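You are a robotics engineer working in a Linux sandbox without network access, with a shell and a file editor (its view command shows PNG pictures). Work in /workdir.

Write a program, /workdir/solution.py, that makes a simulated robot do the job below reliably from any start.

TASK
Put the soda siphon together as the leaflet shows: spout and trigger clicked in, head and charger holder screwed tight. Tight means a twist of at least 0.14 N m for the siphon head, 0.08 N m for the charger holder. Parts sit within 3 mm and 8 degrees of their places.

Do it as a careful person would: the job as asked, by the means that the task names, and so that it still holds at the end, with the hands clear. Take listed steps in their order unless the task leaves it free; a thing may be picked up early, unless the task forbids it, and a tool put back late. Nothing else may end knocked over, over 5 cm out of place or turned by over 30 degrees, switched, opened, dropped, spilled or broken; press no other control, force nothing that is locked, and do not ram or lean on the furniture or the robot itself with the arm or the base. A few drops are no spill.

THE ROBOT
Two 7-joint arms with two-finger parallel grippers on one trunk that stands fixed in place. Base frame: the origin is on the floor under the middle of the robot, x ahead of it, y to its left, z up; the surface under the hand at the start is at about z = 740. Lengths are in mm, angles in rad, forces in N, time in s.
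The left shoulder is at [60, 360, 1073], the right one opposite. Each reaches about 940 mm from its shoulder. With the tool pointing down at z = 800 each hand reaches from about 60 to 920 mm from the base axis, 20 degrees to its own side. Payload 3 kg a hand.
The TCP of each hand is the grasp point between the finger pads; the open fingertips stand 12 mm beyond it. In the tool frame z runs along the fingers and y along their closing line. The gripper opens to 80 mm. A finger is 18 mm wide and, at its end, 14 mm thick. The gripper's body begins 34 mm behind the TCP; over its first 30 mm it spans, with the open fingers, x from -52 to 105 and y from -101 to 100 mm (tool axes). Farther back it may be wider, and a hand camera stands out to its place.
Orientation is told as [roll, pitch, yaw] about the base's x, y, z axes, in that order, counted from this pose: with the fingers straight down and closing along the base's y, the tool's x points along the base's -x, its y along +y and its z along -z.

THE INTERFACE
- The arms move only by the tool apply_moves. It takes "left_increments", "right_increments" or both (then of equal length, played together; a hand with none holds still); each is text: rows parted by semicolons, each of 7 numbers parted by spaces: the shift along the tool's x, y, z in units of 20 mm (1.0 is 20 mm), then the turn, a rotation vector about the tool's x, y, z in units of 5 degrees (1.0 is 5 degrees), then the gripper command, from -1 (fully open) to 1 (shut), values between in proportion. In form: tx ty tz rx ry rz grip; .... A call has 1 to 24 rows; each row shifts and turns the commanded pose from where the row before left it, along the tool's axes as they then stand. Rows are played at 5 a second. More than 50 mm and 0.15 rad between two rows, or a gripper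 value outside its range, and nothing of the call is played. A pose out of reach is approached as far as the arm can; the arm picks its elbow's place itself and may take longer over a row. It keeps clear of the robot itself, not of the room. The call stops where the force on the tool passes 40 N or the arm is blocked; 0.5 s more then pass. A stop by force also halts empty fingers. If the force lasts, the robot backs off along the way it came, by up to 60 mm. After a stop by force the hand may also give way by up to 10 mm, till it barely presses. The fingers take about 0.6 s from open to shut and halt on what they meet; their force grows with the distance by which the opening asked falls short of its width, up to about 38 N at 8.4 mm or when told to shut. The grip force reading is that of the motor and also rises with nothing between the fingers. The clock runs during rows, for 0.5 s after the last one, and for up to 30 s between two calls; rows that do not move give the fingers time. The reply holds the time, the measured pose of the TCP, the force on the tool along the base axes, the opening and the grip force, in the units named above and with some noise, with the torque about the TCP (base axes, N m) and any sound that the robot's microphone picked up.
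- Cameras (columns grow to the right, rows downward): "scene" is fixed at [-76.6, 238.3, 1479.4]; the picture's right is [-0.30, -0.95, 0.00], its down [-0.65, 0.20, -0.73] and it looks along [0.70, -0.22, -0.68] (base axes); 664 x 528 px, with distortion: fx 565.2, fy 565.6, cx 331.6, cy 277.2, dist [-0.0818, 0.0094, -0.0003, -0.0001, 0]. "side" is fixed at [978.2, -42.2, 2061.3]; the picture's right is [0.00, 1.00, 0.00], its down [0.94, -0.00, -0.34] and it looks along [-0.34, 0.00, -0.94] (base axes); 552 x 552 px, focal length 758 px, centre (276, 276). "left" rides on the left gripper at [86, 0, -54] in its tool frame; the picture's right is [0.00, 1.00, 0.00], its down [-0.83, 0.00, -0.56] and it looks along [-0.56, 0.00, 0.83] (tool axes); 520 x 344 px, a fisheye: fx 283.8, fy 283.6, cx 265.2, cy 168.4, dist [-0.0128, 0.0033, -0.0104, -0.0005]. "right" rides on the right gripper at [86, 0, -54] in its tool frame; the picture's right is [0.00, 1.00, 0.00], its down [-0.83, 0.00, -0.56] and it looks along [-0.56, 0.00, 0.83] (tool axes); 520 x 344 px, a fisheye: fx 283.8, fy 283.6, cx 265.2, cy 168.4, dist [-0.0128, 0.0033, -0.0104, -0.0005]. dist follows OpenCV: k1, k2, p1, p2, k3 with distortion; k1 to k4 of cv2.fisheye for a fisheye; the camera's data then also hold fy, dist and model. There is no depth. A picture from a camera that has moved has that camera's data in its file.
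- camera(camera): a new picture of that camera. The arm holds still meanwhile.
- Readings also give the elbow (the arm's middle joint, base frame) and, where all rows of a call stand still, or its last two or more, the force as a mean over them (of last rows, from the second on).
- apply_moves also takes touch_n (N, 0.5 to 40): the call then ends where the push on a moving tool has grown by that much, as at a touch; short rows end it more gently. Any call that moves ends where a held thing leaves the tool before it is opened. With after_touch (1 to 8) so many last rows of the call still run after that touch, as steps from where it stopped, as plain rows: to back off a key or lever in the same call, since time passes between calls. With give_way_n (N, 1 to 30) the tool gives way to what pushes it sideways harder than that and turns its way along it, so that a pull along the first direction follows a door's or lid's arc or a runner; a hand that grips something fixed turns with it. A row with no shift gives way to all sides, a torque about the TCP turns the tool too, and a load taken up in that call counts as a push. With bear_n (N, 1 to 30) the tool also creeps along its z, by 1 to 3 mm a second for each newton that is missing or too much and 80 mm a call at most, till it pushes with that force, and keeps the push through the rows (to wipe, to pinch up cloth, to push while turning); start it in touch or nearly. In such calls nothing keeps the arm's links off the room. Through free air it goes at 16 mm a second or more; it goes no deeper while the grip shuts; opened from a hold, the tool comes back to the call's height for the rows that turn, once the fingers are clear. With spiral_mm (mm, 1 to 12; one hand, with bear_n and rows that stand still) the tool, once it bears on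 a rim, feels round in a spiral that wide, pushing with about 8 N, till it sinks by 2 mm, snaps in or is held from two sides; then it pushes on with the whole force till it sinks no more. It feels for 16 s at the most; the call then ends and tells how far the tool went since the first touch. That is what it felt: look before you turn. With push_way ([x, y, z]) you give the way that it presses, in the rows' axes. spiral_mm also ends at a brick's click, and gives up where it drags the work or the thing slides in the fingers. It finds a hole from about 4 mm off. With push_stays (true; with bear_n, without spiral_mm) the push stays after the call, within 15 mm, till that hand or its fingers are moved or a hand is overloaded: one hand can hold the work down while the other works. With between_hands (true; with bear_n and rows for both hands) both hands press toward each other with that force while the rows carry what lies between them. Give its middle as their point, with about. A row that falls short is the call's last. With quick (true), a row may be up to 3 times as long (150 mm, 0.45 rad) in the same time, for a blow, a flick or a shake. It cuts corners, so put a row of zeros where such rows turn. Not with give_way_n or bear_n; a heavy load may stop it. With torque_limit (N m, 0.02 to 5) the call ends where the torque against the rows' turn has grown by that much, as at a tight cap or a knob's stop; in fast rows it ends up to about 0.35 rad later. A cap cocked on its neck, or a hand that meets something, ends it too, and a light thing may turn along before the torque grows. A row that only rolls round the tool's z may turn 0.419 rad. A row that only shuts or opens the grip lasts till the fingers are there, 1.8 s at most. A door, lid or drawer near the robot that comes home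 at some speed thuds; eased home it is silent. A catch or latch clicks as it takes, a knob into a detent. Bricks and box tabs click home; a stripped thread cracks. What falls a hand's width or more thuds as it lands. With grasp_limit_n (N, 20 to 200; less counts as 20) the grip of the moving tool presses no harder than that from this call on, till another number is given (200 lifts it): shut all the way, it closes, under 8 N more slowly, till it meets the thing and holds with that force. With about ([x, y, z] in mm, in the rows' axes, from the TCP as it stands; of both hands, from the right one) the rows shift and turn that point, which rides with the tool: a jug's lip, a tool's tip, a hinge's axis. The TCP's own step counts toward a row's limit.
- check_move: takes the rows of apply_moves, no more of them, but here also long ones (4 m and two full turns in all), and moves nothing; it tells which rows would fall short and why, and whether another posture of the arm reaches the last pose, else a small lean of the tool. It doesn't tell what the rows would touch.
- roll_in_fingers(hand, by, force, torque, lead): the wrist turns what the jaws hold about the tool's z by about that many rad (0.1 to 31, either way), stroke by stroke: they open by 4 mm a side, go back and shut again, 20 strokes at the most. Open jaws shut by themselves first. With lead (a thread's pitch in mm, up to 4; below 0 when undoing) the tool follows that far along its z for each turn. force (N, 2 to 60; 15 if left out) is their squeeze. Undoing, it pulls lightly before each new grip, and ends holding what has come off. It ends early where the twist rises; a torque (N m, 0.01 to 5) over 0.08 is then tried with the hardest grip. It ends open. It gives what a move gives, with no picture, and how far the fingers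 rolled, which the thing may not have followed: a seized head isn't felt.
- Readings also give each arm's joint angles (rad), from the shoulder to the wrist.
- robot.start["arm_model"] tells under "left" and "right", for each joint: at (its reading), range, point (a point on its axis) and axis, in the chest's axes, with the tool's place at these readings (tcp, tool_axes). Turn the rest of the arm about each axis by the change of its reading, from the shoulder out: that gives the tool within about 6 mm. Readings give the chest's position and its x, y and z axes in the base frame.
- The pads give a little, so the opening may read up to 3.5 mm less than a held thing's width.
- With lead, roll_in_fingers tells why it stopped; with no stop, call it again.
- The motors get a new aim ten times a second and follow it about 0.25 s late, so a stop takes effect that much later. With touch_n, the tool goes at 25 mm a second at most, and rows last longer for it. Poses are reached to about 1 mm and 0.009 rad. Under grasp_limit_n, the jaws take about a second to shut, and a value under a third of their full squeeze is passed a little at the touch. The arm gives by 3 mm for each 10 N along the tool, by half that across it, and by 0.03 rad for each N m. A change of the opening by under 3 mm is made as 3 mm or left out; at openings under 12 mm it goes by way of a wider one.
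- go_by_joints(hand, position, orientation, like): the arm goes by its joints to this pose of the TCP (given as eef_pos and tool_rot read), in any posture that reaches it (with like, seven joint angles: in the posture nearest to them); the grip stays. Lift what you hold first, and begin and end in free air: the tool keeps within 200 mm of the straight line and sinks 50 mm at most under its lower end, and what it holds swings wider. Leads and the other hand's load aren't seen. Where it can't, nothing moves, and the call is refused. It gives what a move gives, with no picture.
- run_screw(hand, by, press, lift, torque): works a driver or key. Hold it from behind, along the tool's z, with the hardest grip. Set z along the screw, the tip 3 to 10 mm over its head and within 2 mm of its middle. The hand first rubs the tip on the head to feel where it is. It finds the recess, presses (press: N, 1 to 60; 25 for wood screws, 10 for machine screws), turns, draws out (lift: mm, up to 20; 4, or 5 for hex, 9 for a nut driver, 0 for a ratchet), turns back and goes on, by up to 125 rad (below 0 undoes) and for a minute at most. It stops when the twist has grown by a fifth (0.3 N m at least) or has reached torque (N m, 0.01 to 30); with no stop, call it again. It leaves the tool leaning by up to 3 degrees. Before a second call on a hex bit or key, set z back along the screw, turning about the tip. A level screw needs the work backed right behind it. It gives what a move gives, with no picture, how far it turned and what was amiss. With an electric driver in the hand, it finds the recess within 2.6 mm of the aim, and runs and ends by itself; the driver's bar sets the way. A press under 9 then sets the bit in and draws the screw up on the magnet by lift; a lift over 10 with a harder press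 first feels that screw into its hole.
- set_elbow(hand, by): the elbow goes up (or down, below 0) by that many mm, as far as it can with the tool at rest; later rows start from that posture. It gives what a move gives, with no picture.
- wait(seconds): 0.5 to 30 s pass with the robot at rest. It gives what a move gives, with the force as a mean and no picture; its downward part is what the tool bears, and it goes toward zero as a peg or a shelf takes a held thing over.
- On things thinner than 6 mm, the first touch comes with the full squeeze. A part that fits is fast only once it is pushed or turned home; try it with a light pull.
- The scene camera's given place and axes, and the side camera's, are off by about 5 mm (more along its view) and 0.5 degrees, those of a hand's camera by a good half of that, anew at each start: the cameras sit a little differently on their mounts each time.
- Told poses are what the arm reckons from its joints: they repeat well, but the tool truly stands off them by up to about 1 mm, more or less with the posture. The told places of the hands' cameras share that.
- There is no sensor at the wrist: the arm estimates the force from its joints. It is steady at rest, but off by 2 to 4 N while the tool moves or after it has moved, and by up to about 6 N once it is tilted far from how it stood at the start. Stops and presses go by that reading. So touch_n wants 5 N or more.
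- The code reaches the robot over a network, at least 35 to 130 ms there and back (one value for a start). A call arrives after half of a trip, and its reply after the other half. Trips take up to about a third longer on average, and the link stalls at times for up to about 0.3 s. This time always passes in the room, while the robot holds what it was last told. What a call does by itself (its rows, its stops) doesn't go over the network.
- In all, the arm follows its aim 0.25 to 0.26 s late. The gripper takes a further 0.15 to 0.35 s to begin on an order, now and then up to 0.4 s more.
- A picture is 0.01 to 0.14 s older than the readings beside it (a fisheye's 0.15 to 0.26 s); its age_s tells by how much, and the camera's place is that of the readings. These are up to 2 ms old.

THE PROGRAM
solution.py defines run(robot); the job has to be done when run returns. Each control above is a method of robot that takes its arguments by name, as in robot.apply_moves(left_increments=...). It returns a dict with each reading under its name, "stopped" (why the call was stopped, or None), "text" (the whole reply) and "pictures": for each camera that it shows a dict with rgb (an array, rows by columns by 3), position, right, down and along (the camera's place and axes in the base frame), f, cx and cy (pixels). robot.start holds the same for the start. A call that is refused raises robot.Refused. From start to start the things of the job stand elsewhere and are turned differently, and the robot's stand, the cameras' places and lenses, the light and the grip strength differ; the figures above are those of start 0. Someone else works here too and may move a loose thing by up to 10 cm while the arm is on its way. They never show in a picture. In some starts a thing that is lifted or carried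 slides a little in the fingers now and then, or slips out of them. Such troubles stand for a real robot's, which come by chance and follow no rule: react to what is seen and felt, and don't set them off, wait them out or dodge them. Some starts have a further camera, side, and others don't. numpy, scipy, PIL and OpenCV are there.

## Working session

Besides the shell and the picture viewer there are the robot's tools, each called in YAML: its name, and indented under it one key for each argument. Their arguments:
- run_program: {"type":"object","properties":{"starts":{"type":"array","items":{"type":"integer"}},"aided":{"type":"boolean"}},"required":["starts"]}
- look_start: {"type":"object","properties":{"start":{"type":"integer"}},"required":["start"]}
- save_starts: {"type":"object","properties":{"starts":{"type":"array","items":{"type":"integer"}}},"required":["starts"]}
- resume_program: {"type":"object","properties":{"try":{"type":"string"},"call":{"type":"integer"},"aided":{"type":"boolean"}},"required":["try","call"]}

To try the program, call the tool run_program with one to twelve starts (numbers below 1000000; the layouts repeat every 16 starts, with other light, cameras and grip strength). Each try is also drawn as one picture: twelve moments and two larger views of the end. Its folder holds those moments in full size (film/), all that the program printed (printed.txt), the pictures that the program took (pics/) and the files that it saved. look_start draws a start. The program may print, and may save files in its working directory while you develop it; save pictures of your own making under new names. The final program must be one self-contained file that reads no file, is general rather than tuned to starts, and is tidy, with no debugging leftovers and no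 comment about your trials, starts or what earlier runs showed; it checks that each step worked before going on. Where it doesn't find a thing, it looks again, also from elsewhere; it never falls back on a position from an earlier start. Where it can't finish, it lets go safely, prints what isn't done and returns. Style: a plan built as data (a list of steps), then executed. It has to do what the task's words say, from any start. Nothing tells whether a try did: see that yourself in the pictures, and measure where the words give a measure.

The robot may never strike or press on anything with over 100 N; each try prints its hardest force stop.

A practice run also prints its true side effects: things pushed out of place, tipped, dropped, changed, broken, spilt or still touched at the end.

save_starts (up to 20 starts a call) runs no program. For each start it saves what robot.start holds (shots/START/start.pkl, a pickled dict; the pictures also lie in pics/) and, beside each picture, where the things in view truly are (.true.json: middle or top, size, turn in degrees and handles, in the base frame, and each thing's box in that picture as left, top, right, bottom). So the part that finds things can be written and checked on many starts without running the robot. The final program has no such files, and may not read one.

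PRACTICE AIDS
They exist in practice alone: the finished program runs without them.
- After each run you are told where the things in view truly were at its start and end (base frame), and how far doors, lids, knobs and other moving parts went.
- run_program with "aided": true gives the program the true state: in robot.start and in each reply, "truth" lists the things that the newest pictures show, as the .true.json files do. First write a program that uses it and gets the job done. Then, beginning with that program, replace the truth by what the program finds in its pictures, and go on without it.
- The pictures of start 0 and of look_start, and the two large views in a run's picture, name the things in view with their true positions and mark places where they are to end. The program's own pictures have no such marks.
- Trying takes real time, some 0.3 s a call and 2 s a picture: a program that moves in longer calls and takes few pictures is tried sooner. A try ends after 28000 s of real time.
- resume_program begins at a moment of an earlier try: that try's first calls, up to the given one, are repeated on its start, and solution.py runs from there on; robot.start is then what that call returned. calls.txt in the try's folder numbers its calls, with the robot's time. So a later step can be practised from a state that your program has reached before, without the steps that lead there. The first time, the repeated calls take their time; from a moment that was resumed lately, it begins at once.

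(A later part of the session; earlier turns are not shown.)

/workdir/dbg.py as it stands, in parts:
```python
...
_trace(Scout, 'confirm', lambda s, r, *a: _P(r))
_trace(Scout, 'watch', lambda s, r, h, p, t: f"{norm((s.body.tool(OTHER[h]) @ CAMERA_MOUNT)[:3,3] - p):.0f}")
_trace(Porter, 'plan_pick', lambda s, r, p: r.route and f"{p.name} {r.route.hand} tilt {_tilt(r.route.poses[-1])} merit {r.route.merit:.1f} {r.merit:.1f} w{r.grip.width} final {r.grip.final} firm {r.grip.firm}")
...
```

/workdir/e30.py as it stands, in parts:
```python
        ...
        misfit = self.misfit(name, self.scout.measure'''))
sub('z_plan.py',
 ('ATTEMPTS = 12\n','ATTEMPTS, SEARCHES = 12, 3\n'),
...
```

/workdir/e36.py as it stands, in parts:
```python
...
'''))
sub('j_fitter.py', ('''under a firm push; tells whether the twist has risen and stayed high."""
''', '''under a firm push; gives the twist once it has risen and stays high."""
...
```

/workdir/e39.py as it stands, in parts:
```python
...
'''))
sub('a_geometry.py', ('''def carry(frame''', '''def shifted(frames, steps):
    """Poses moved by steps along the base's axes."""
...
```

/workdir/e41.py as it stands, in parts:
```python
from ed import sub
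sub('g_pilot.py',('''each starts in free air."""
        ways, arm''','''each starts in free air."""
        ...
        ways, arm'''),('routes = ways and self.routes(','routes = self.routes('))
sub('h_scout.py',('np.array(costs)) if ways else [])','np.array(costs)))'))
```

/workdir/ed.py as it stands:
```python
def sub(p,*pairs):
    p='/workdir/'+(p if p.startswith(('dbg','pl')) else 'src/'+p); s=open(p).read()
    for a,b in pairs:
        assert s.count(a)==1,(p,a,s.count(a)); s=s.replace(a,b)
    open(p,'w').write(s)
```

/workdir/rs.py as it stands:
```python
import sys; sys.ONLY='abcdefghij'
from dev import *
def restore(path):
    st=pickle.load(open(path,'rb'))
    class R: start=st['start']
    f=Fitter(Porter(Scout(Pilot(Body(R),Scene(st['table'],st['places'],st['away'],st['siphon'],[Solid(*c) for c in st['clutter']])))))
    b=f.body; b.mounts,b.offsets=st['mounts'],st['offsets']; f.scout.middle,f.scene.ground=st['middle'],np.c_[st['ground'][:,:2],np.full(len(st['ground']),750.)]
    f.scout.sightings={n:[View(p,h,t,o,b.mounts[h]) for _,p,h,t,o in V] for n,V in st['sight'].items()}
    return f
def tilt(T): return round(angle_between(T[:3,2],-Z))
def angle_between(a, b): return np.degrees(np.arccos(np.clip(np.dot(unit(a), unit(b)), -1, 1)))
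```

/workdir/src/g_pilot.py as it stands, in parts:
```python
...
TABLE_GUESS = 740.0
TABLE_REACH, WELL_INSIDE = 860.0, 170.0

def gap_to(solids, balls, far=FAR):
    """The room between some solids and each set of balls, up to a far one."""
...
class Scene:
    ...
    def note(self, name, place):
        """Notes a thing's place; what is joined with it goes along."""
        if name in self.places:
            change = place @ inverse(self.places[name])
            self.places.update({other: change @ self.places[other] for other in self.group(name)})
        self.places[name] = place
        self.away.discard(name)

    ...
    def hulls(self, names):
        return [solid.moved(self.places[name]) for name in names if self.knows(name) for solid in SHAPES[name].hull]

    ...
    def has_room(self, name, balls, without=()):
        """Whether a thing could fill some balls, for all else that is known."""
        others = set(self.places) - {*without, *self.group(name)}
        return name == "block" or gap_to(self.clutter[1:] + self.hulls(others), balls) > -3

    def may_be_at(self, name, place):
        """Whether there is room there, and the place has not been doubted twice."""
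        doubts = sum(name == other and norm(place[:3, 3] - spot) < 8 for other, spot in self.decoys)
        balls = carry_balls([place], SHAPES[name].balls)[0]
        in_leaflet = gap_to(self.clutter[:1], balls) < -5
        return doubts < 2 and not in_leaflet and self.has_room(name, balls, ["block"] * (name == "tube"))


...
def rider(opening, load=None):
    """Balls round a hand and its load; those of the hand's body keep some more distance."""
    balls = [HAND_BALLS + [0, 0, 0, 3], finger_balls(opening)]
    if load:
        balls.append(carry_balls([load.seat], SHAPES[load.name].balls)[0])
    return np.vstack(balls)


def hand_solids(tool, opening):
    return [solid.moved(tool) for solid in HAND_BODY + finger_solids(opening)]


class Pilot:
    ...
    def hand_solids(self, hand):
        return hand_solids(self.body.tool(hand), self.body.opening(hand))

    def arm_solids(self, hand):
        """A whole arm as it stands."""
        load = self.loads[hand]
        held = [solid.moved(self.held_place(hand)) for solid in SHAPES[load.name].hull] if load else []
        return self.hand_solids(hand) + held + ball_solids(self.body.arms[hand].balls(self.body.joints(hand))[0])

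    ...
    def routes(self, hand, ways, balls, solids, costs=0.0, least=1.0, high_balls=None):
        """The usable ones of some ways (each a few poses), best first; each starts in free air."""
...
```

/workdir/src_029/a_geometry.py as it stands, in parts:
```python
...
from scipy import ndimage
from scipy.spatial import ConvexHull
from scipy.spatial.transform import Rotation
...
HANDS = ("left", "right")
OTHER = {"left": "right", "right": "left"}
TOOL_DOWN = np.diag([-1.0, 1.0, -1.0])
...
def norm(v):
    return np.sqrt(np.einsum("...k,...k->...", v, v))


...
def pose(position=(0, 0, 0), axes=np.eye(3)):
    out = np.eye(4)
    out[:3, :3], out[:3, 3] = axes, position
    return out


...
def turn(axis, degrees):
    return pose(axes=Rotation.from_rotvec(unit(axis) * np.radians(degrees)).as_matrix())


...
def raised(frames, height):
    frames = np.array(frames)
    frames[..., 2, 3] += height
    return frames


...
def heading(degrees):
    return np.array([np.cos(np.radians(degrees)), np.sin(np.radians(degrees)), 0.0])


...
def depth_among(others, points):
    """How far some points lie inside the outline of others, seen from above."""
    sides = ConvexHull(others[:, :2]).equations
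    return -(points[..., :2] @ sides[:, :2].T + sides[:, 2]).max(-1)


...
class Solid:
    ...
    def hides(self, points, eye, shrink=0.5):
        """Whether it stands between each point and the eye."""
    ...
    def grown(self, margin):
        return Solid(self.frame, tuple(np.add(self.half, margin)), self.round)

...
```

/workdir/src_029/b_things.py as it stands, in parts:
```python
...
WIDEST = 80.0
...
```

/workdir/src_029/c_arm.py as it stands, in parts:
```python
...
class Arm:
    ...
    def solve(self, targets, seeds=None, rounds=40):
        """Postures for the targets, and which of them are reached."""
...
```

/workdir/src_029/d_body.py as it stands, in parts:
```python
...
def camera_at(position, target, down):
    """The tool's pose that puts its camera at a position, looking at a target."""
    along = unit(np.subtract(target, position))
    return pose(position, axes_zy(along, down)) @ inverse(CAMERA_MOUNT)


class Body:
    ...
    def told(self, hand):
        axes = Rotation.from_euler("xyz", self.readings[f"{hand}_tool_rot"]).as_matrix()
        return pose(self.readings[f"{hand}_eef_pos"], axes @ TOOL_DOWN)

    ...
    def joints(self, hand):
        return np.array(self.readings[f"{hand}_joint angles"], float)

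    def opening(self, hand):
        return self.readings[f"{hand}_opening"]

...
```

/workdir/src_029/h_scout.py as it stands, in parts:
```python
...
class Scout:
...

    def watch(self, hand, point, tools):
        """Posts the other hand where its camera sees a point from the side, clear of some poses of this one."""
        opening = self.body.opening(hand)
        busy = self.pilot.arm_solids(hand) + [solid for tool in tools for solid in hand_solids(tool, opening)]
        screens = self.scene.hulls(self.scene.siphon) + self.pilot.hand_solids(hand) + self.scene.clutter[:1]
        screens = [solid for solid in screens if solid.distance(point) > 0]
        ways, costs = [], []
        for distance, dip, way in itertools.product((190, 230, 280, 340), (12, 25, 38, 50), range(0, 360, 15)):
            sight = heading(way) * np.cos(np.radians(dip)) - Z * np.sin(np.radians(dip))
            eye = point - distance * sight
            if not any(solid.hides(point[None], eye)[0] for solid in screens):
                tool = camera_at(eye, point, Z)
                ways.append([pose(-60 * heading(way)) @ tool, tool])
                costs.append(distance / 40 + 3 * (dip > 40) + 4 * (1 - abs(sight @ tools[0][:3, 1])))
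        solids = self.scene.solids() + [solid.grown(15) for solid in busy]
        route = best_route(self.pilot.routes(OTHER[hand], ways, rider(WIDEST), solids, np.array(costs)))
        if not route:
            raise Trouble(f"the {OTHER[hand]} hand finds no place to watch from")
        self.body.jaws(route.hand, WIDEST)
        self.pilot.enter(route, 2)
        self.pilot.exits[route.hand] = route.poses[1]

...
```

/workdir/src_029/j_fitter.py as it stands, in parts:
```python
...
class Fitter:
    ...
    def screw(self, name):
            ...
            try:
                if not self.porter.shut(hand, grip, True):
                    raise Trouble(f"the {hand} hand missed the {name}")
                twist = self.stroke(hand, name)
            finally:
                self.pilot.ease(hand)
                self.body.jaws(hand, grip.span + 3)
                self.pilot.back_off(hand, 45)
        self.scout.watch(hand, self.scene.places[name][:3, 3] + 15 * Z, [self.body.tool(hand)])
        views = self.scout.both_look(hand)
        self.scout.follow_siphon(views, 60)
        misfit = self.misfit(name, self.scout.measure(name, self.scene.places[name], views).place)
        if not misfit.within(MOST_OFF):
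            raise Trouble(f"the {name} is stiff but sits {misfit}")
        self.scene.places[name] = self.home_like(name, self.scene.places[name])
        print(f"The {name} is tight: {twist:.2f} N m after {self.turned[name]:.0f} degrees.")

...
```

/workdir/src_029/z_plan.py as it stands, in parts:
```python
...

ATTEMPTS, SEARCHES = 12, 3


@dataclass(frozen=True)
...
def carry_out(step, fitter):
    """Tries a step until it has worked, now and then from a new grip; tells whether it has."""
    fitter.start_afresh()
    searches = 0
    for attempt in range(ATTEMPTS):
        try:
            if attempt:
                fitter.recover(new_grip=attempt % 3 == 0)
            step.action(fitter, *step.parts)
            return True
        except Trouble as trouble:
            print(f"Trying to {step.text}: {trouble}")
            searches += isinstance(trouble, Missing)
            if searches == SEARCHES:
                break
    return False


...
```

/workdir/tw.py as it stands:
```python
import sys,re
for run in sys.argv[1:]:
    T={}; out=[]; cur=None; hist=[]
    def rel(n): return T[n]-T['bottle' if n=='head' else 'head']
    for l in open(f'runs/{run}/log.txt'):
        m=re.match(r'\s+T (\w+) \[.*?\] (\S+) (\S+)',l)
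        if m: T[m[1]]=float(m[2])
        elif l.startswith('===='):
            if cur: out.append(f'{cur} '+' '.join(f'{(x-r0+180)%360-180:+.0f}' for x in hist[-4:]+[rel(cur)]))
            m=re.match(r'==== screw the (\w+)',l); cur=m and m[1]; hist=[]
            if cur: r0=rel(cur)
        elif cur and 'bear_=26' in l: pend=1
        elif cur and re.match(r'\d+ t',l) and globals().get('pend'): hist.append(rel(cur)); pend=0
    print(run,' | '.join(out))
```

View /workdir/v/fc3.png

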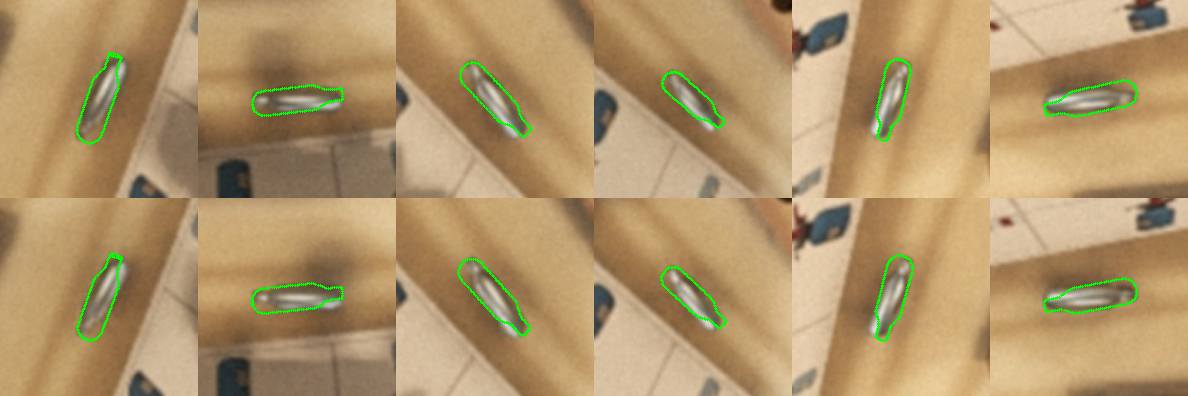

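```bash
cd /workdir && python3 tw.py 029_start48 029_start49 029_start50 029_start52 029_start53 029_start54 029_start55 | cut -c1-200; cat sl1.py; for r in 020 021 022 023 024 027; do python3 sl1.py $r; done | cut -c1-120
```

```text
029_start48 head +1 | holder -1
029_start49 head +0 | holder -1
029_start50 head +0 | holder +0
029_start52 head +0 | holder +1
029_start53 head +0 | holder +0
029_start54 head +0 | holder +0
029_start55 head +0 | holder +0
import sys,re,glob
import numpy as np
np.set_printoptions(precision=0,suppress=True)
for d in sorted(sum([glob.glob('runs/'+p+'_*') for p in sys.argv[1:]],[])):
    try: lines=open(d+'/log.txt').read().split('\n')
    except: continue
    last={}
    for i,l in enumerate(lines):
        m=re.match(r'(\d+) t\d+ (\w+) .*?\b([lr]) \[(.*?)\]',l)
        if m and not m[2].startswith('wa'): last[m[3]]=(m[1],m[2],np.array(m[4].split(),float))
        m=re.match(r'!! (\w+) the (\w+) slipped out of the (\w)',l)
        if m:
            n=m[2]; end=None; pick=''; c=last[m[3]]
            for k in lines[i:i+400]:
                mm=re.match(r'\s+= spot \[(.*?)\]',k)
                if mm: end=np.array(mm[1].split(),float); 
                if k.startswith('> take') or k.startswith('>> take'): break
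            for k in lines[:i][::-1]:
                if '= plan_pick' in k or '= any_pick' in k: pick=re.search(r'w[\d.]+',k)[0]; break
            print(d[5:],c[0],c[1],m[1],n,pick,c[2],end,None if end is None else round(np.hypot(*(end-c[2])[:2])))
021_start21 133 go1 set_down seal w29.8 [ 618. -175. 1092.] [594. -65. 744.] 112
021_start21 590 ap12 insert charger w17.8 [ 730. -173. 1019.] [ 732. -175.  740.] 3
021_start23 76 ap5 take sleeve w30 [ 688. -221.  854.] [ 688. -221.  741.] 0
021_start23 240 ap5 take spout w28.4 [ 839. -198.  796.] [ 835. -192.  748.] 7
021_start24 232 ap12 insert head w49.8 [ 402.   16. 1105.] [398.  15. 740.] 4
021_start24 501 ap12 hand_over trigger w11.6 [ 654. -144.  969.] [ 626. -196.  748.] 59
021_start26 228 ap12 insert head w49.8 [ 465. -132.  912.] [ 675. -321.  785.] 283
023_start17 191 ap12 set_down spout w28.4 [ 561. -161.  905.] [ 512. -153.  748.] 50
023_start17 562 go1 hand_over trigger w11.6 [ 488.   59. 1098.] [542.  83. 748.] 59
023_start17 646 ap5 take charger w17.8 [ 669. -106.  839.] [ 669. -107.  740.] 1
023_start24 483 ap12 insert charger w17.8 [ 806.   77. 1127.] [772.  76. 749.] 34
023_start24 565 ap12 insert holder w29.6 [ 471. -113.  998.] [472. -98. 755.] 15
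023_start26 468 ap12 hand_over spout w7.6 [ 472. -125.  910.] [501. -71. 747.] 61
023_start31 495 ap12 hand_over trigger w11.6 [ 641.   90. 1090.] None None
024_start32 529 ap9 insert holder w29.6 [420.   2. 965.] [489. -36. 755.] 78
024_start34 267 ap12 withdraw head w49.8 [ 563.   -8. 1110.] [563.  -9. 740.] 1
024_start35 149 ap14 draw_in seal w29.8 [450. -59. 870.] [439. -54. 740.] 12
024_start35 601 ap14 draw_in holder w29.6 [340. -58. 891.] [331. -52. 755.] 11
024_start44 154 ap12 draw_in seal w29.8 [584. -74. 859.] [578. -78. 740.] 7
024_start44 185 ap12 insert seal w29.8 [576. -82. 925.] [ 561. -106.  740.] 29
024_start44 704 ap14 draw_in holder w29.6 [ 566. -102.  926.] [539. -31. 755.] 77
024_start45 114 ap12 set_down seal w29.8 [ 776. -128. 1092.] [918. -90. 740.] 147
024_start47 149 ap8 draw_in tube w17.8 [680. -84. 995.] [660.  13. 745.] 99
027_start37 119 go1 set_down seal w29.8 [ 616. -177. 1091.] [ 604. -196.  740.] 22
027_start37 184 ap8 draw_in seal w29.8 [ 548. -160.  997.] None None
027_start39 115 go1 insert seal w29.8 [ 472. -253. 1091.] [ 473. -254.  740.] 2
027_start39 225 ap13 set_down spout w12.0 [ 422. -202. 1037.] [543. -40. 747.] 203
027_start40 157 ap9 insert tube w17.8 [ 529. -124. 1255.] [ 547. -139.  745.] 23
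027_start43 229 ap13 set_down spout w28.4 [ 316.  -20. 1018.] [365.  64. 746.] 97
027_start43 480 ap13 set_down spout w28.4 [329. -10. 944.] [334.  -7. 747.] 6
027_start43 648 ap5 take trigger w11.6 [710. -69. 793.] [713. -73. 747.] 5
027_start43 782 ap9 insert holder w29.6 [598. -82. 967.] [519. -95. 755.] 80
027_start46 200 go1 hand_over head w13.4 [ 646.  391. 1134.] [657. 390. 740.] 12
```

```bash
cd /workdir && cat > w1.py <<'E'
from rs import *
import collections
f=restore('runs/029_start49/state444.pkl'); b=f.body; P=f.scene.places['head']; print(P[:3,3])
def put(hand,T):
    q,ok=b.arms[hand].solve([T]); b.errors[hand]=(np.zeros(3),np.eye(3))
    b.readings[hand+'_eef_pos']=T[:3,3]-b.offsets[hand]; b.readings[hand+'_tool_rot']=Rotation.from_matrix(T[:3,:3]@TOOL_DOWN).as_euler('xyz'); b.readings[hand+'_joint angles']=q[0]; b.readings[hand+'_opening']=65
    return ok[0]
def watch(self,hand,point,tools,D,DIP):
    opening = self.body.opening(hand)
    busy = self.pilot.arm_solids(hand) + [solid for tool in tools for solid in hand_solids(tool, opening)]
    screens = self.scene.hulls(self.scene.siphon) + self.pilot.hand_solids(hand) + self.scene.clutter[:1]
    screens = [solid for solid in screens if solid.distance(point) > 0]
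    ways, keys = [], []
    for distance, dip, way in itertools.product(D, DIP, range(0, 360, 15)):
        sight = heading(way) * np.cos(np.radians(dip)) - Z * np.sin(np.radians(dip))
        eye = point - distance * sight
        if not any(solid.hides(point[None], eye)[0] for solid in screens):
            tool = camera_at(eye, point, Z)
            ways.append([pose(-60 * heading(way)) @ tool, tool]); keys.append((distance,dip,way))
    solids = self.scene.solids() + [solid.grown(15) for solid in busy]
    return [keys[r.index] for r in self.pilot.routes(OTHER[hand], ways, rider(WIDEST), solids)]
for hand in HANDS:
  for yaw in range(-160,180,40):
    T=pose((P[0,3],P[1,3],977.5),turn(Z,yaw)[:3,:3]@TOOL_DOWN)
    if not put(hand,T): continue
    r=watch(f.scout,hand,P[:3,3]+15*Z,[T],(190,230,280,340),(12,25,38,50)); r2=watch(f.scout,hand,P[:3,3]+15*Z,[T],(190,230,280,340,400),(0,12,25,38,50,62))
    print(hand,yaw,len(r),r[:2],len(r2),[k for k in r2 if k not in r][:4],flush=True)
E
python3 w1.py
```

```text
[ 398.27 -217.63  905.37]
left -160 8 [(340, 25, 90), (340, 25, 105)] 15 [(400, 25, 90), (400, 25, 105), (400, 25, 135), (400, 25, 150)]
left -120 8 [(340, 25, 90), (340, 25, 105)] 15 [(400, 25, 90), (400, 25, 105), (400, 25, 135), (400, 25, 150)]
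left -80 8 [(340, 25, 90), (340, 25, 105)] 15 [(400, 25, 90), (400, 25, 105), (400, 25, 135), (400, 25, 150)]
left -40 8 [(340, 25, 90), (340, 25, 105)] 15 [(400, 25, 90), (400, 25, 105), (400, 25, 135), (400, 25, 150)]
left 0 8 [(340, 25, 90), (340, 25, 105)] 15 [(400, 25, 90), (400, 25, 105), (400, 25, 135), (400, 25, 150)]
left 40 8 [(340, 25, 90), (340, 25, 105)] 15 [(400, 25, 90), (400, 25, 105), (400, 25, 135), (400, 25, 150)]
left 120 8 [(340, 25, 90), (340, 25, 105)] 15 [(400, 25, 90), (400, 25, 105), (400, 25, 135), (400, 25, 150)]
left 160 8 [(340, 25, 90), (340, 25, 105)] 15 [(400, 25, 90), (400, 25, 105), (400, 25, 135), (400, 25, 150)]
right -160 30 [(280, 12, 240), (280, 12, 255)] 62 [(230, 0, 225), (230, 0, 240), (230, 0, 255), (230, 0, 270)]
right -120 30 [(280, 12, 240), (280, 12, 255)] 64 [(230, 0, 225), (230, 0, 240), (230, 0, 255), (230, 0, 270)]
right -80 28 [(280, 12, 240), (280, 12, 255)] 60 [(230, 0, 225), (230, 0, 240), (230, 0, 255), (230, 0, 270)]
right -40 29 [(280, 12, 240), (280, 12, 255)] 61 [(230, 0, 225), (230, 0, 240), (230, 0, 255), (230, 0, 270)]
right 0 29 [(280, 12, 240), (280, 12, 255)] 62 [(190, 0, 210), (230, 0, 225), (230, 0, 240), (230, 0, 255)]
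right 40 34 [(230, 12, 240), (230, 12, 255)] 69 [(190, 0, 210), (190, 0, 225), (190, 0, 240), (190, 0, 255)]
right 80 38 [(230, 12, 240), (230, 12, 255)] 74 [(190, 0, 225), (190, 0, 240), (190, 0, 255), (190, 0, 270)]
right 120 34 [(230, 12, 270), (280, 12, 240)] 68 [(190, 0, 270), (190, 0, 285), (230, 0, 225), (230, 0, 240)]
right 160 30 [(280, 12, 240), (280, 12, 255)] 61 [(230, 0, 225), (230, 0, 240), (230, 0, 255), (230, 0, 270)]
```

```bash
cd /workdir && sed -i '/^for hand in HANDS:/,$d' w1.py && cat >> w1.py <<'E'
if __name__=='__main__':
  for st in (293,444):
    f=restore(f'runs/029_start49/state{st}.pkl'); b=f.body
    P=f.scene.places['head']
    for dx,dy in ((0,0),(-3,4),(10,10),(-10,-10)):
        f.scene.note('head',pose((395+dx-P[0,3],-212+dy-P[1,3],0))@P)
        if st==293: f.scene.places['head']=raised(f.scene.places['head'],905-f.scene.places['head'][2,3])
        Q=f.scene.places['head']
        T=pose((Q[0,3],Q[1,3],977.5),turn(Z,-101.6)[:3,:3]@TOOL_DOWN); put('left',T)
        print(st,Q[:3,3],[len(watch(f.scout,'left',Q[:3,3]+h*Z,[T],(190,230,280,340),(12,25,38,50))) for h in (13,15,17,19)],len(watch(f.scout,'left',Q[:3,3]+15*Z,[T],(400,),(12,25,38,50))),b.joints('left'))
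E
python3 w1.py; grep -n "^39[3-7]" runs/029_start49/calls.txt | cut -c1-200; cat src/b_shapes.py | sed -n 1,119p
```

```text
[ 398.27 -217.63  905.37]
293 [ 395. -212.  905.] [6, 0, 0, 18] 0 [ 1.04  0.44 -0.    1.71 -0.    0.99 -0.73]
293 [ 392. -208.  905.] [0, 0, 17, 6] 0 [ 1.04  0.42 -0.    1.74 -0.    0.99 -0.73]
293 [ 405. -202.  905.] [0, 0, 0, 0] 0 [ 1.02  0.42 -0.    1.73 -0.    0.99 -0.75]
293 [ 385. -222.  905.] [0, 0, 0, 6] 0 [ 1.06  0.45 -0.    1.69 -0.    1.   -0.71]
444 [ 395.   -212.    905.37] [11, 11, 0, 23] 8 [ 1.04  0.44 -0.    1.71 -0.    0.99 -0.73]
444 [ 392.   -208.    905.37] [11, 11, 0, 24] 8 [ 1.04  0.42 -0.    1.74 -0.    0.99 -0.73]
444 [ 405.   -202.    905.37] [10, 10, 0, 23] 8 [ 1.02  0.42 -0.    1.73 -0.    0.99 -0.75]
444 [ 385.   -222.    905.37] [11, 11, 0, 23] 8 [ 1.06  0.45 -0.    1.69 -0.    1.   -0.71]
393:393 729.4 s apply_moves
394:394 730.3 s apply_moves
395:395 731.5 s apply_moves
396:396 733.0 s apply_moves
397:397 735.1 s apply_moves


# ---------------------------------------------------------------- shapes and the edges that they show

def spaced(length, spacing):
    count = max(1, int(round(length / spacing)))
    return (np.arange(count) + 0.5) / count


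class Shape:
    """A rigid body of blocks and turned pieces."""

    def __init__(self, spacing=2.0):
        self.spacing = spacing
        self.hull = []
        self.core = []
        self.creases = np.zeros((0, 4, 3))
        self.flanks = np.zeros((0, 9))

    def crease(self, frame, points, *directions):
        """Adds edge points, with the edge's direction and the normals of the faces on both sides."""
        rows = [carry(frame, points)] + [np.broadcast_to(d, np.shape(points)) @ frame[:3, :3].T for d in directions]
        self.creases = np.concatenate([self.creases, np.stack(rows, 1)])

    def block(self, low, high, frame=np.eye(4), solid=True):
        corners, axes = np.array([low, high], float), np.eye(3)
        for along, i, j in itertools.product(range(3), (0, 1), (0, 1)):
            length = high[along] - low[along]
            u, v = (along + 1) % 3, (along + 2) % 3
            if length > 0 and all(k or high[w] > low[w] for k, w in ((i, u), (j, v))):
                points = (np.outer(low[along] + length * spaced(length, self.spacing), axes[along])
                          + corners[i, u] * axes[u] + corners[j, v] * axes[v])
                faces = (axes[u] * (2 * i - 1), axes[v] * (2 * j - 1)) if solid else (Z, Z)
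                self.crease(frame, points, axes[along], *faces)
        if solid:
            self.hull.append(box(low, high, frame))
            self.core.append(self.hull[-1])
        return self

    def slot(self, middle, size):
        """The rim of a square hole in a top face."""
        half = np.array([size[0], size[1], 0]) / 2
        return self.block(middle - half, middle + half, solid=False)

    def ring(self, radius, z, frame=np.eye(4), faces=((0, 1), (0, 1))):
        angles = 2 * np.pi * spaced(2 * np.pi * radius, self.spacing)
        out = np.column_stack([np.cos(angles), np.sin(angles), 0 * angles])
        self.crease(frame, radius * out + z * Z, np.cross(Z, out), *[r * out + up * Z for r, up in faces])
        return self

    def turned(self, profile, frame=np.eye(4)):
        """A piece turned about z; its profile (radius, z) runs round the outside from bottom to top."""
        profile = np.array(profile, float)
        normals = unit(np.diff(profile, axis=0)[:, ::-1] * [1, -1])
        for corner, before, after in zip(profile[1:], normals, normals[1:]):
            self.ring(*corner, frame, (before, after))
        for a, b, normal in zip(profile, profile[1:], normals):
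            if b[1] > a[1]:
                self.hull.append(cylinder(max(a[0], b[0]), a[1], b[1], frame))
                self.core.append(cylinder(min(a[0], b[0]), a[1], b[1], frame))
                rows = [np.r_[carry(frame, z * Z), frame[:3, 2], r, normal]
                        for r, z in a + np.outer(spaced(norm(b - a), self.spacing), b - a)]
                self.flanks = np.vstack([self.flanks, rows])
        return self

    def hollowed(self, radius, depth):
        """Lets its top piece be looked into."""
        piece = self.core.pop()
        outer, top = piece.half[0], piece.frame[2, 3] + piece.half[2]
        self.core.append(cylinder(outer, top - 2 * piece.half[2], top - depth))
        self.core += [box((radius, -0.32 * outer, top - depth - 1), (outer - 1, 0.32 * outer, top), turn(Z, angle))
                      for angle in range(0, 360, 36)]
        return self

    def edges(self, eye):
        """The edges seen from a point in the shape's frame: points, directions, and which are outlines."""
        points, along, one, other = self.creases.transpose(1, 0, 2)
        sight = unit(eye - points)
        facing = np.stack([np.sum(one * sight, 1), np.sum(other * sight, 1)])
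        agree = np.sum(one * other, 1)
        outline = (facing.max(0) > 0) & (facing.min(0) <= 0)
        seen = outline | ((facing.min(0) > 0.15) & ((agree < 0.8) | (agree > 0.9999)))
        found = [(points[seen], along[seen], outline[seen])]
        centre, axis, (radius, out, up) = self.flanks[:, :3], self.flanks[:, 3:6], self.flanks[:, 6:].T
        height = np.sum((eye - centre) * axis, 1)
        flat = eye - centre - height[:, None] * axis
        cosine = (radius - up * height / out) / np.maximum(norm(flat), 1e-6)
        seen = np.abs(cosine) < 0.98
        for side in (-1, 1):
            sine = side * np.sqrt(np.maximum(1 - cosine ** 2, 0))
            spoke = cosine[:, None] * unit(flat) + sine[:, None] * np.cross(axis, unit(flat))
            found.append(((centre + radius[:, None] * spoke)[seen], (out[:, None] * axis - up[:, None] * spoke)[seen],
                          seen[seen]))
        points, along, outline = (np.concatenate(column) for column in zip(*found))
        seen = np.ones(len(points), bool)
        for solid in self.core:
            seen &= ~solid.hides(points, eye)
        return points[seen], along[seen], outline[seen]

    @cached_property
    def balls(self):
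        return np.vstack([solid.balls(8) for solid in self.hull])

    @cached_property
    def points(self):
        return self.creases[:, 0]

    @cached_property
    def middle(self):
        return (self.points.min(0) + self.points.max(0)) / 2

    @cached_property
    def size(self):
        return np.ptp(self.points, axis=0)

    def resting(self, up):
        """Its pose on the plane z = 0 with the given side up and its middle over the origin."""
        axes = axes_zy(up, Y if abs(up[1]) < 0.8 else X).T
        return pose(np.r_[-(axes @ self.middle)[:2], -(self.points @ axes[2]).min()], axes)
```

```bash
cd /workdir && python3 - <<'E'
from ed import sub
sub('h_scout.py',('def watch(self, hand, point, tools):','def watch(self, hand, point, tools, within=()):'),
('''        screens = self.scene.hulls(self.scene.siphon) + self.pilot.hand_solids(hand) + self.scene.clutter[:1]
        screens = [solid for solid in screens if solid.distance(point) > 0]
''','''        screens = [solid for solid in self.scene.hulls(set(self.scene.siphon) - set(within))
                   if solid.distance(point) > 0] + self.pilot.hand_solids(hand) + self.scene.clutter[:1]
'''))
sub('j_fitter.py',('+ 15 * Z, [self.body.tool(hand)])','+ 15 * Z, [self.body.tool(hand)], self.scene.siphon)'))
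s=open('dbg.py').read().replace("lambda s, r, h, p, t: f\"{norm((s.body.tool(OTHER","lambda s, r, h, p, t, *a: f\"{norm((s.body.tool(OTHER"); open('dbg.py','w').write(s)
E
sed -n 60,150p src/c_arm.py; sed -n 163,234p src/e_vision.py
```

```text
        wrist, back = point[4], -self.tool[:3, 2]
        flange = self.tool[:3, 3] + 160 * back
        outward = np.sign(self.shoulder[1])
        bulge = wrist - 80 * outward * axis[5] * np.sign(axis[5, 1])
        return {2: np.vstack([rod((point[1] + point[2]) / 2, point[2], 68),
                              rod(point[3] - 55 * axis[3], point[3] + 55 * axis[3], 64)]),
                4: np.vstack([rod(wrist - 384 * forearm, wrist - 200 * forearm, 60),
                              rod(wrist - 200 * forearm, bulge - 90 * forearm, 50),
                              rod(bulge - 90 * forearm, bulge, 50)]),
                5: np.vstack([rod(wrist, flange + 47 * back, 56), rod(flange, flange + 90 * back, 48)]),
                6: np.r_[carry(self.tool, (0, 58 * outward, -140)), 32][None]}

    def chain(self, joints):
        """How each link has moved from the model's posture."""
        moved, links = np.tile(np.eye(4), (len(joints), 1, 1)), []
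        for angle, cross, point in zip((joints - self.at).T[..., None, None], self.cross, self.points):
            step = np.tile(np.eye(4), (len(joints), 1, 1))
            step[:, :3, :3] += np.sin(angle) * cross + (1 - np.cos(angle)) * (cross @ cross)
            step[:, :3, 3] = point - step[:, :3, :3] @ point
            moved = moved @ step
            links.append(moved)
        return links

    def tools(self, joints):
        return self.chain(np.atleast_2d(joints))[-1] @ self.tool

    def balls(self, joints):
        links = self.chain(np.atleast_2d(joints))
        return np.concatenate([carry_balls(links[j], balls) for j, balls in self.link_balls.items()], 1)

    def margin(self, joints):
        """How far the postures are from the joints' ends and from a stretched elbow, in rad."""
        room = np.minimum(joints - self.low, self.high - joints)
        room[..., 3] = np.minimum(room[..., 3], joints[..., 3] - 0.52)
        return room.min(-1)

    def stretch(self, tools):
        """About how far the wrist is from the shoulder at each pose of the tool."""
        way = tools[:, :3, 3] - WRIST_BACK * tools[:, :3, 2] - self.shoulder
        along = np.sum(way * tools[:, :3, 2], 1)
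        return np.hypot(along, norm(way - along[:, None] * tools[:, :3, 2]) - WRIST_ASIDE)

    def within_reach(self, tools):
        """The poses, drawn level toward the shoulder as far as need be."""
        tools = np.array(tools)
        for _ in range(4):
            back = unit((self.shoulder - tools[:, :3, 3]) * [1, 1, 0])
            tools[:, :3, 3] += back * np.maximum(self.stretch(tools) - EASY_STRETCH, 0)[:, None]
        return tools

    def roll_room(self, joints):
        """How many degrees the tool can roll back and on."""
        rooms = np.degrees([joints[6] - self.low[6], self.high[6] - joints[6]]) - 12
        return rooms if np.dot(self.axes[6], self.tool[:3, 2]) > 0 else rooms[::-1]

    def elbow_up(self, targets):
        """A rough posture for each target, with the elbow up."""
        joints = np.tile([0.0, 0.3, 0.0, 1.6, 0.0, 1.3, 0.0], (len(targets), 1))
        way = targets[:, :3, 3] - WRIST_BACK * targets[:, :3, 2] - self.shoulder
        joints[:, 0] = np.arctan2(way[:, 1], way[:, 0]) * np.sign(self.axes[0, 2])
        links = self.chain(joints)
        have = links[6] @ self.tool
        roll = np.arctan2(*(np.sum(targets[:, :3, 0] * have[:, :3, axis], -1) for axis in (1, 0)))
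        middle = (self.low[6] + self.high[6]) / 2
        roll *= np.sign(np.dot(self.axes[6], self.tool[:3, 2]))
        joints[:, 6] = (roll - middle + np.pi) % (2 * np.pi) - np.pi + middle
        return np.clip(joints, self.low + 0.05, self.high - 0.05)

    def solve(self, targets, seeds=None, rounds=40):
        """Postures for the targets, and which of them are reached."""
        targets = np.asarray(targets)
        joints = self.elbow_up(targets) if seeds is None else np.array(np.broadcast_to(seeds, (len(targets), 7)))
        low, high = self.low + 0.03, self.high - 0.03
        low[3] = 0.5
        for index in range(rounds + 1):
            links = np.stack(self.chain(joints), 1)
            have = links[:, 6] @ self.tool
            spin = Rotation.from_matrix(targets[:, :3, :3] @ have[:, :3, :3].transpose(0, 2, 1)).as_rotvec()
            error = np.hstack([(targets[:, :3, 3] - have[:, :3, 3]) / 300, spin])
            if index == rounds or (index > 5 and np.abs(error).max() < 1e-4):
                break
            axes = np.einsum("njab,jb->nja", links[:, :, :3, :3], self.axes)
            points = np.einsum("njab,jb->nja", links[:, :, :3, :3], self.points) + links[:, :, :3, 3]
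            jacobian = np.concatenate([np.cross(axes, have[:, None, :3, 3] - points) / 300, axes], 2)
            solver = jacobian @ np.linalg.inv(jacobian.transpose(0, 2, 1) @ jacobian + 2e-3 * np.eye(6))
            wish = np.maximum(low + 0.3 - joints, 0) - np.maximum(joints - high + 0.3, 0)
            wish[:, 2] -= 0.3 * joints[:, 2]
            wish *= seeds is None and index < rounds - 12
            step = wish + np.einsum("njk,nk->nj", solver, error - np.einsum("njk,nj->nk", jacobian, wish))
            joints = np.clip(joints + step / np.maximum(1, np.abs(step).max(1, keepdims=True) / 0.35), low, high)
        return joints, (norm(error[:, :3]) < 1 / 300) & (norm(error[:, 3:]) < 0.005)
# ---------------------------------------------------------------- calibration of the hand cameras

def match_views(views):
    """Pairs of rays that show the same spot: the two views' numbers, the two rays and their accuracy."""
    finder = cv2.SIFT_create(nfeatures=900, contrastThreshold=0.02)
    found = []
    for view in views:
        spots, marks = finder.detectAndCompute(cv2.cvtColor(view.rgb, cv2.COLOR_RGB2GRAY), view.free.astype(np.uint8))
        if len(spots) < 8:
            found.append(None)
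            continue
        found.append((view.rays(np.array([spot.pt for spot in spots]) - 0.25),
                      np.sqrt(marks / marks.sum(1, keepdims=True)), np.array([spot.size for spot in spots])))
    pairs = []
    for i, j in itertools.combinations([k for k, item in enumerate(found) if item], 2):
        base = views[j].eye - views[i].eye
        if not 40 < norm(base) < 450:
            continue
        (rays_i, marks_i, size_i), (rays_j, marks_j, size_j) = found[i], found[j]
        planes = unit(np.cross(base, rays_i @ views[i].frame[:3, :3].T))
        alike = np.where(np.abs(planes @ views[j].frame[:3, :3] @ rays_j.T) < 0.08, marks_i @ marks_j.T, 0)
        best = alike.argmax(1)
        second, first = np.sqrt(np.maximum(2 - 2 * np.sort(alike, 1)[:, -2:], 0)).T
        mutual = alike.argmax(0)[best] == np.arange(len(best))
        keep = np.flatnonzero((first < 0.75 * second) & (first < 0.49) & mutual)
        accuracy = (0.25 + 0.02 * (size_i[keep] + size_j[best[keep]])) / views[i].focal[0]
        pairs.append((np.full(len(keep), i), np.full(len(keep), j), rays_i[keep], rays_j[best[keep]], accuracy))
    if not pairs:
        raise Trouble("the pictures have nothing in common")
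    return [np.concatenate(column) for column in zip(*pairs)]


def calibrate(views):
    """Finds how each camera sits on its hand and how far the two arms' readings disagree.

    Also gives the spots in space that the pictures agree on.
    """
    first, second, rays_a, rays_b, accuracy = match_views(views)
    side = np.array([HANDS.index(view.hand) for view in views])
    told = np.array([view.tool @ CAMERA_MOUNT for view in views])
    mount_spread = np.array([4, 4, 4, 0.008, 0.008, 0.008])
    view_spread = np.array([0.15, 0.15, 0.15, 0.0003, 0.0003, 0.0003])

    def mounts(values):
        return np.array([nudge(six * mount_spread) for six in values[:12].reshape(2, 6)])

    def sight_lines(values):
        frames, own = told @ mounts(values)[side], values[15:].reshape(-1, 6) * view_spread
        eyes = frames[:, :3, 3] + np.outer(side - 0.5, values[12:15]) + own[:, :3]
        axes = Rotation.from_rotvec(own[:, 3:]).as_matrix() @ frames[:, :3, :3]
        return (eyes[first], np.einsum("nab,nb->na", axes[first], rays_a),
                eyes[second], np.einsum("nab,nb->na", axes[second], rays_b))

    def misses(values):
        eye_a, a, eye_b, b = sight_lines(values)
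        base = unit(eye_b - eye_a)
        across_a, across_b = np.cross(base, a), np.cross(base, b)
        return np.sum(across_a * b, 1) / np.hypot(norm(across_a), norm(across_b)) / accuracy

    values = np.zeros(15 + 6 * len(views))
    for index, width in enumerate((20, 8, 4, 2, 1.5, 1.5, 1.5, 1.5)):
        miss = misses(values)
        if index in (0, 3):
            slopes = np.column_stack([(misses(values + 1e-3 * axis) - miss) / 1e-3 for axis in np.eye(len(values))])
        weighted = slopes.T / (1 + (miss / width) ** 2) ** 2 / 3
        values -= np.linalg.solve(weighted @ slopes + np.eye(len(values)), weighted @ miss + values)
    eye_a, a, eye_b, b = sight_lines(values)
    normal = np.cross(a, b)
    depth = np.sum(np.cross(eye_b - eye_a, b) * normal, 1) / np.maximum(norm(normal) ** 2, 1e-9)
    good = (np.abs(misses(values)) < 2) & (norm(normal) > 0.2) & (depth > 80)
    return (dict(zip(HANDS, CAMERA_MOUNT @ mounts(values))), dict(zip(HANDS, np.outer((-0.5, 0.5), values[12:15]))),
            (eye_a + depth[:, None] * a)[good])
```

```bash
cd /workdir && python3 - <<'E'
from ed import sub
sub('g_pilot.py',('''        """Whether there is room there, and the place has not been doubted twice."""
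''','''        """Whether the place is near the other things, has room, and has not been doubted twice."""
'''),('''        in_leaflet = gap_to(self.clutter[:1], balls) < -5
        return doubts < 2 and not in_leaflet and self.has_room(name, balls, ["block"] * (name == "tube"))''',
'''        near = self.ground is None or depth_among(self.ground, place[:3, 3]) > -MOST_ASTRAY
        return (doubts < 2 and near and gap_to(self.clutter[:1], balls) > -5
                and self.has_room(name, balls, ["block"] * (name == "tube")))'''),
('TABLE_REACH, WELL_INSIDE = 860.0, 170.0','TABLE_REACH, WELL_INSIDE, MOST_ASTRAY = 860.0, 170.0, 300.0'))
sub('z_plan.py',('''        except Trouble as trouble:
''','''        except (Trouble, *BAD_SUMS) as trouble:
'''),('''ATTEMPTS, SEARCHES = 12, 3
''','''ATTEMPTS, SEARCHES = 12, 3
BAD_SUMS = (ValueError, LookupError, QhullError)  # what a fit or a plan may raise on poor data
'''))
sub('a_geometry.py',('import ConvexHull','import ConvexHull, QhullError'))
E
python3 build.py && python3 undef.py solution.py; python3 -c "
import scipy; print(scipy.__version__); from scipy.spatial import QhullError"; python3 fc2.py | head -2; grep -n "#" solution.py | grep -v "# -----" | cut -c1-170; wc -l solution.py
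```

```text
undefined {}
unused []
attrs set()
long []
1.16.1
029_start49 99 Z0 0.67 [ 644. -150.] g25 v1.00
029_start49 105 Z0 0.72 [ 644. -150.] g25 v1.00 | X3 0.36 [593. -66.] g25 v0.77
16:# A pose is a 4 x 4 matrix; lengths are in mm.
292:# Each shape has z up as it sits in the finished siphon; spout and trigger point along their y.
330:# Turns that leave a thing looking much the same.
333:# Which way is up, in a thing's own axes: as it is laid out, and as it may lie after a fall.
350:# How a part may be set down where its usual rest does not suit the grip; from a slant the seal tips onto its face.
353:# The ranges of View.looks on each thing.
374:    clear: float  # the height at which its lower end is level with the siphon's top
375:    rim: float  # the height at which its lower end meets the narrow way in
376:    loose: float  # the greatest height at which it may be let go
377:    rest: float = 0.0  # the height at which it stops until it is pushed or turned home
378:    press: float = 0.0  # a fingertip's push, in N, that helps it home
380:    tight: float = 0.0  # the least twist, in N m, of a screwed part
381:    covers: str = None  # a part that stands loose under it, and may have come to lean
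400:    line: np.ndarray  # the closing line; on a round part it may be turned about the axis
402:    pads: list  # where the point may lie on the pads, as the tool's x and z
403:    lean: float = -1.0  # how far the hand may lean for putting the part in with this pinch
407:CLEARANCE = 13.0  # how much wider than a part the fingers open
428:GENTLE, HARDEST = 20, 200  # limits of the squeeze, in N
438:    final: bool = False  # the part can be put in with it
439:    firm: bool = True  # the part stays as it lay when the fingers shut
1115:    away: set = field(default_factory=set)  # held or lost: their places are only where they were last
1118:    margin: float = 5.0  # kept round the clutter
1120:    ground: np.ndarray = None  # where the things were found, and so where there is table
1225:        self.exits = {}  # poses by way of which hands have to leave where they are
1226:        self.goals = {}  # the pose that each hand set out for last
1227:        self.mishaps = []  # hands and their goals when something went wrong
1397:# Sights of the left hand, mirrored for the right: x of the spot looked at, the view's heading, its lean.
1716:        # The head's sockets are to lie across the way to the farther shoulder, within both arms' reach.
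2335:BAD_SUMS = (ValueError, LookupError, QhullError)  # what a fit or a plan may raise on poor data
2386 solution.pyTraceback (most recent call last):
  File "/workdir/fc2.py", line 17, in <module>
    test('029_start49',587,'charger',(641,-148,950),(99,105,111,117,124,130,136))
    ~~~~^^^^^^^^^^^^^^^^^^^^^^^^^^^^^^^^^^^^^^^^^^^^^^^^^^^^^^^^^^^^^^^^^^^^^^^^^
  File "/workdir/fc2.py", line 15, in test
    print(run,k,' | '.join(out),flush=True)
    ~~~~~^^^^^^^^^^^^^^^^^^^^^^^^^^^^^^^^^^
BrokenPipeError: [Errno 32] Broken pipe
Exception ignored on flushing sys.stdout:
BrokenPipeError: [Errno 32] Broken pipe
```

```bash
cd /workdir && rm -rf src_030; cp -r src src_030; cp solution.py solution_030.py; md5sum solution.py
```

```text
461de3cabc5150e2614f3916c46c980b  solution.py
```

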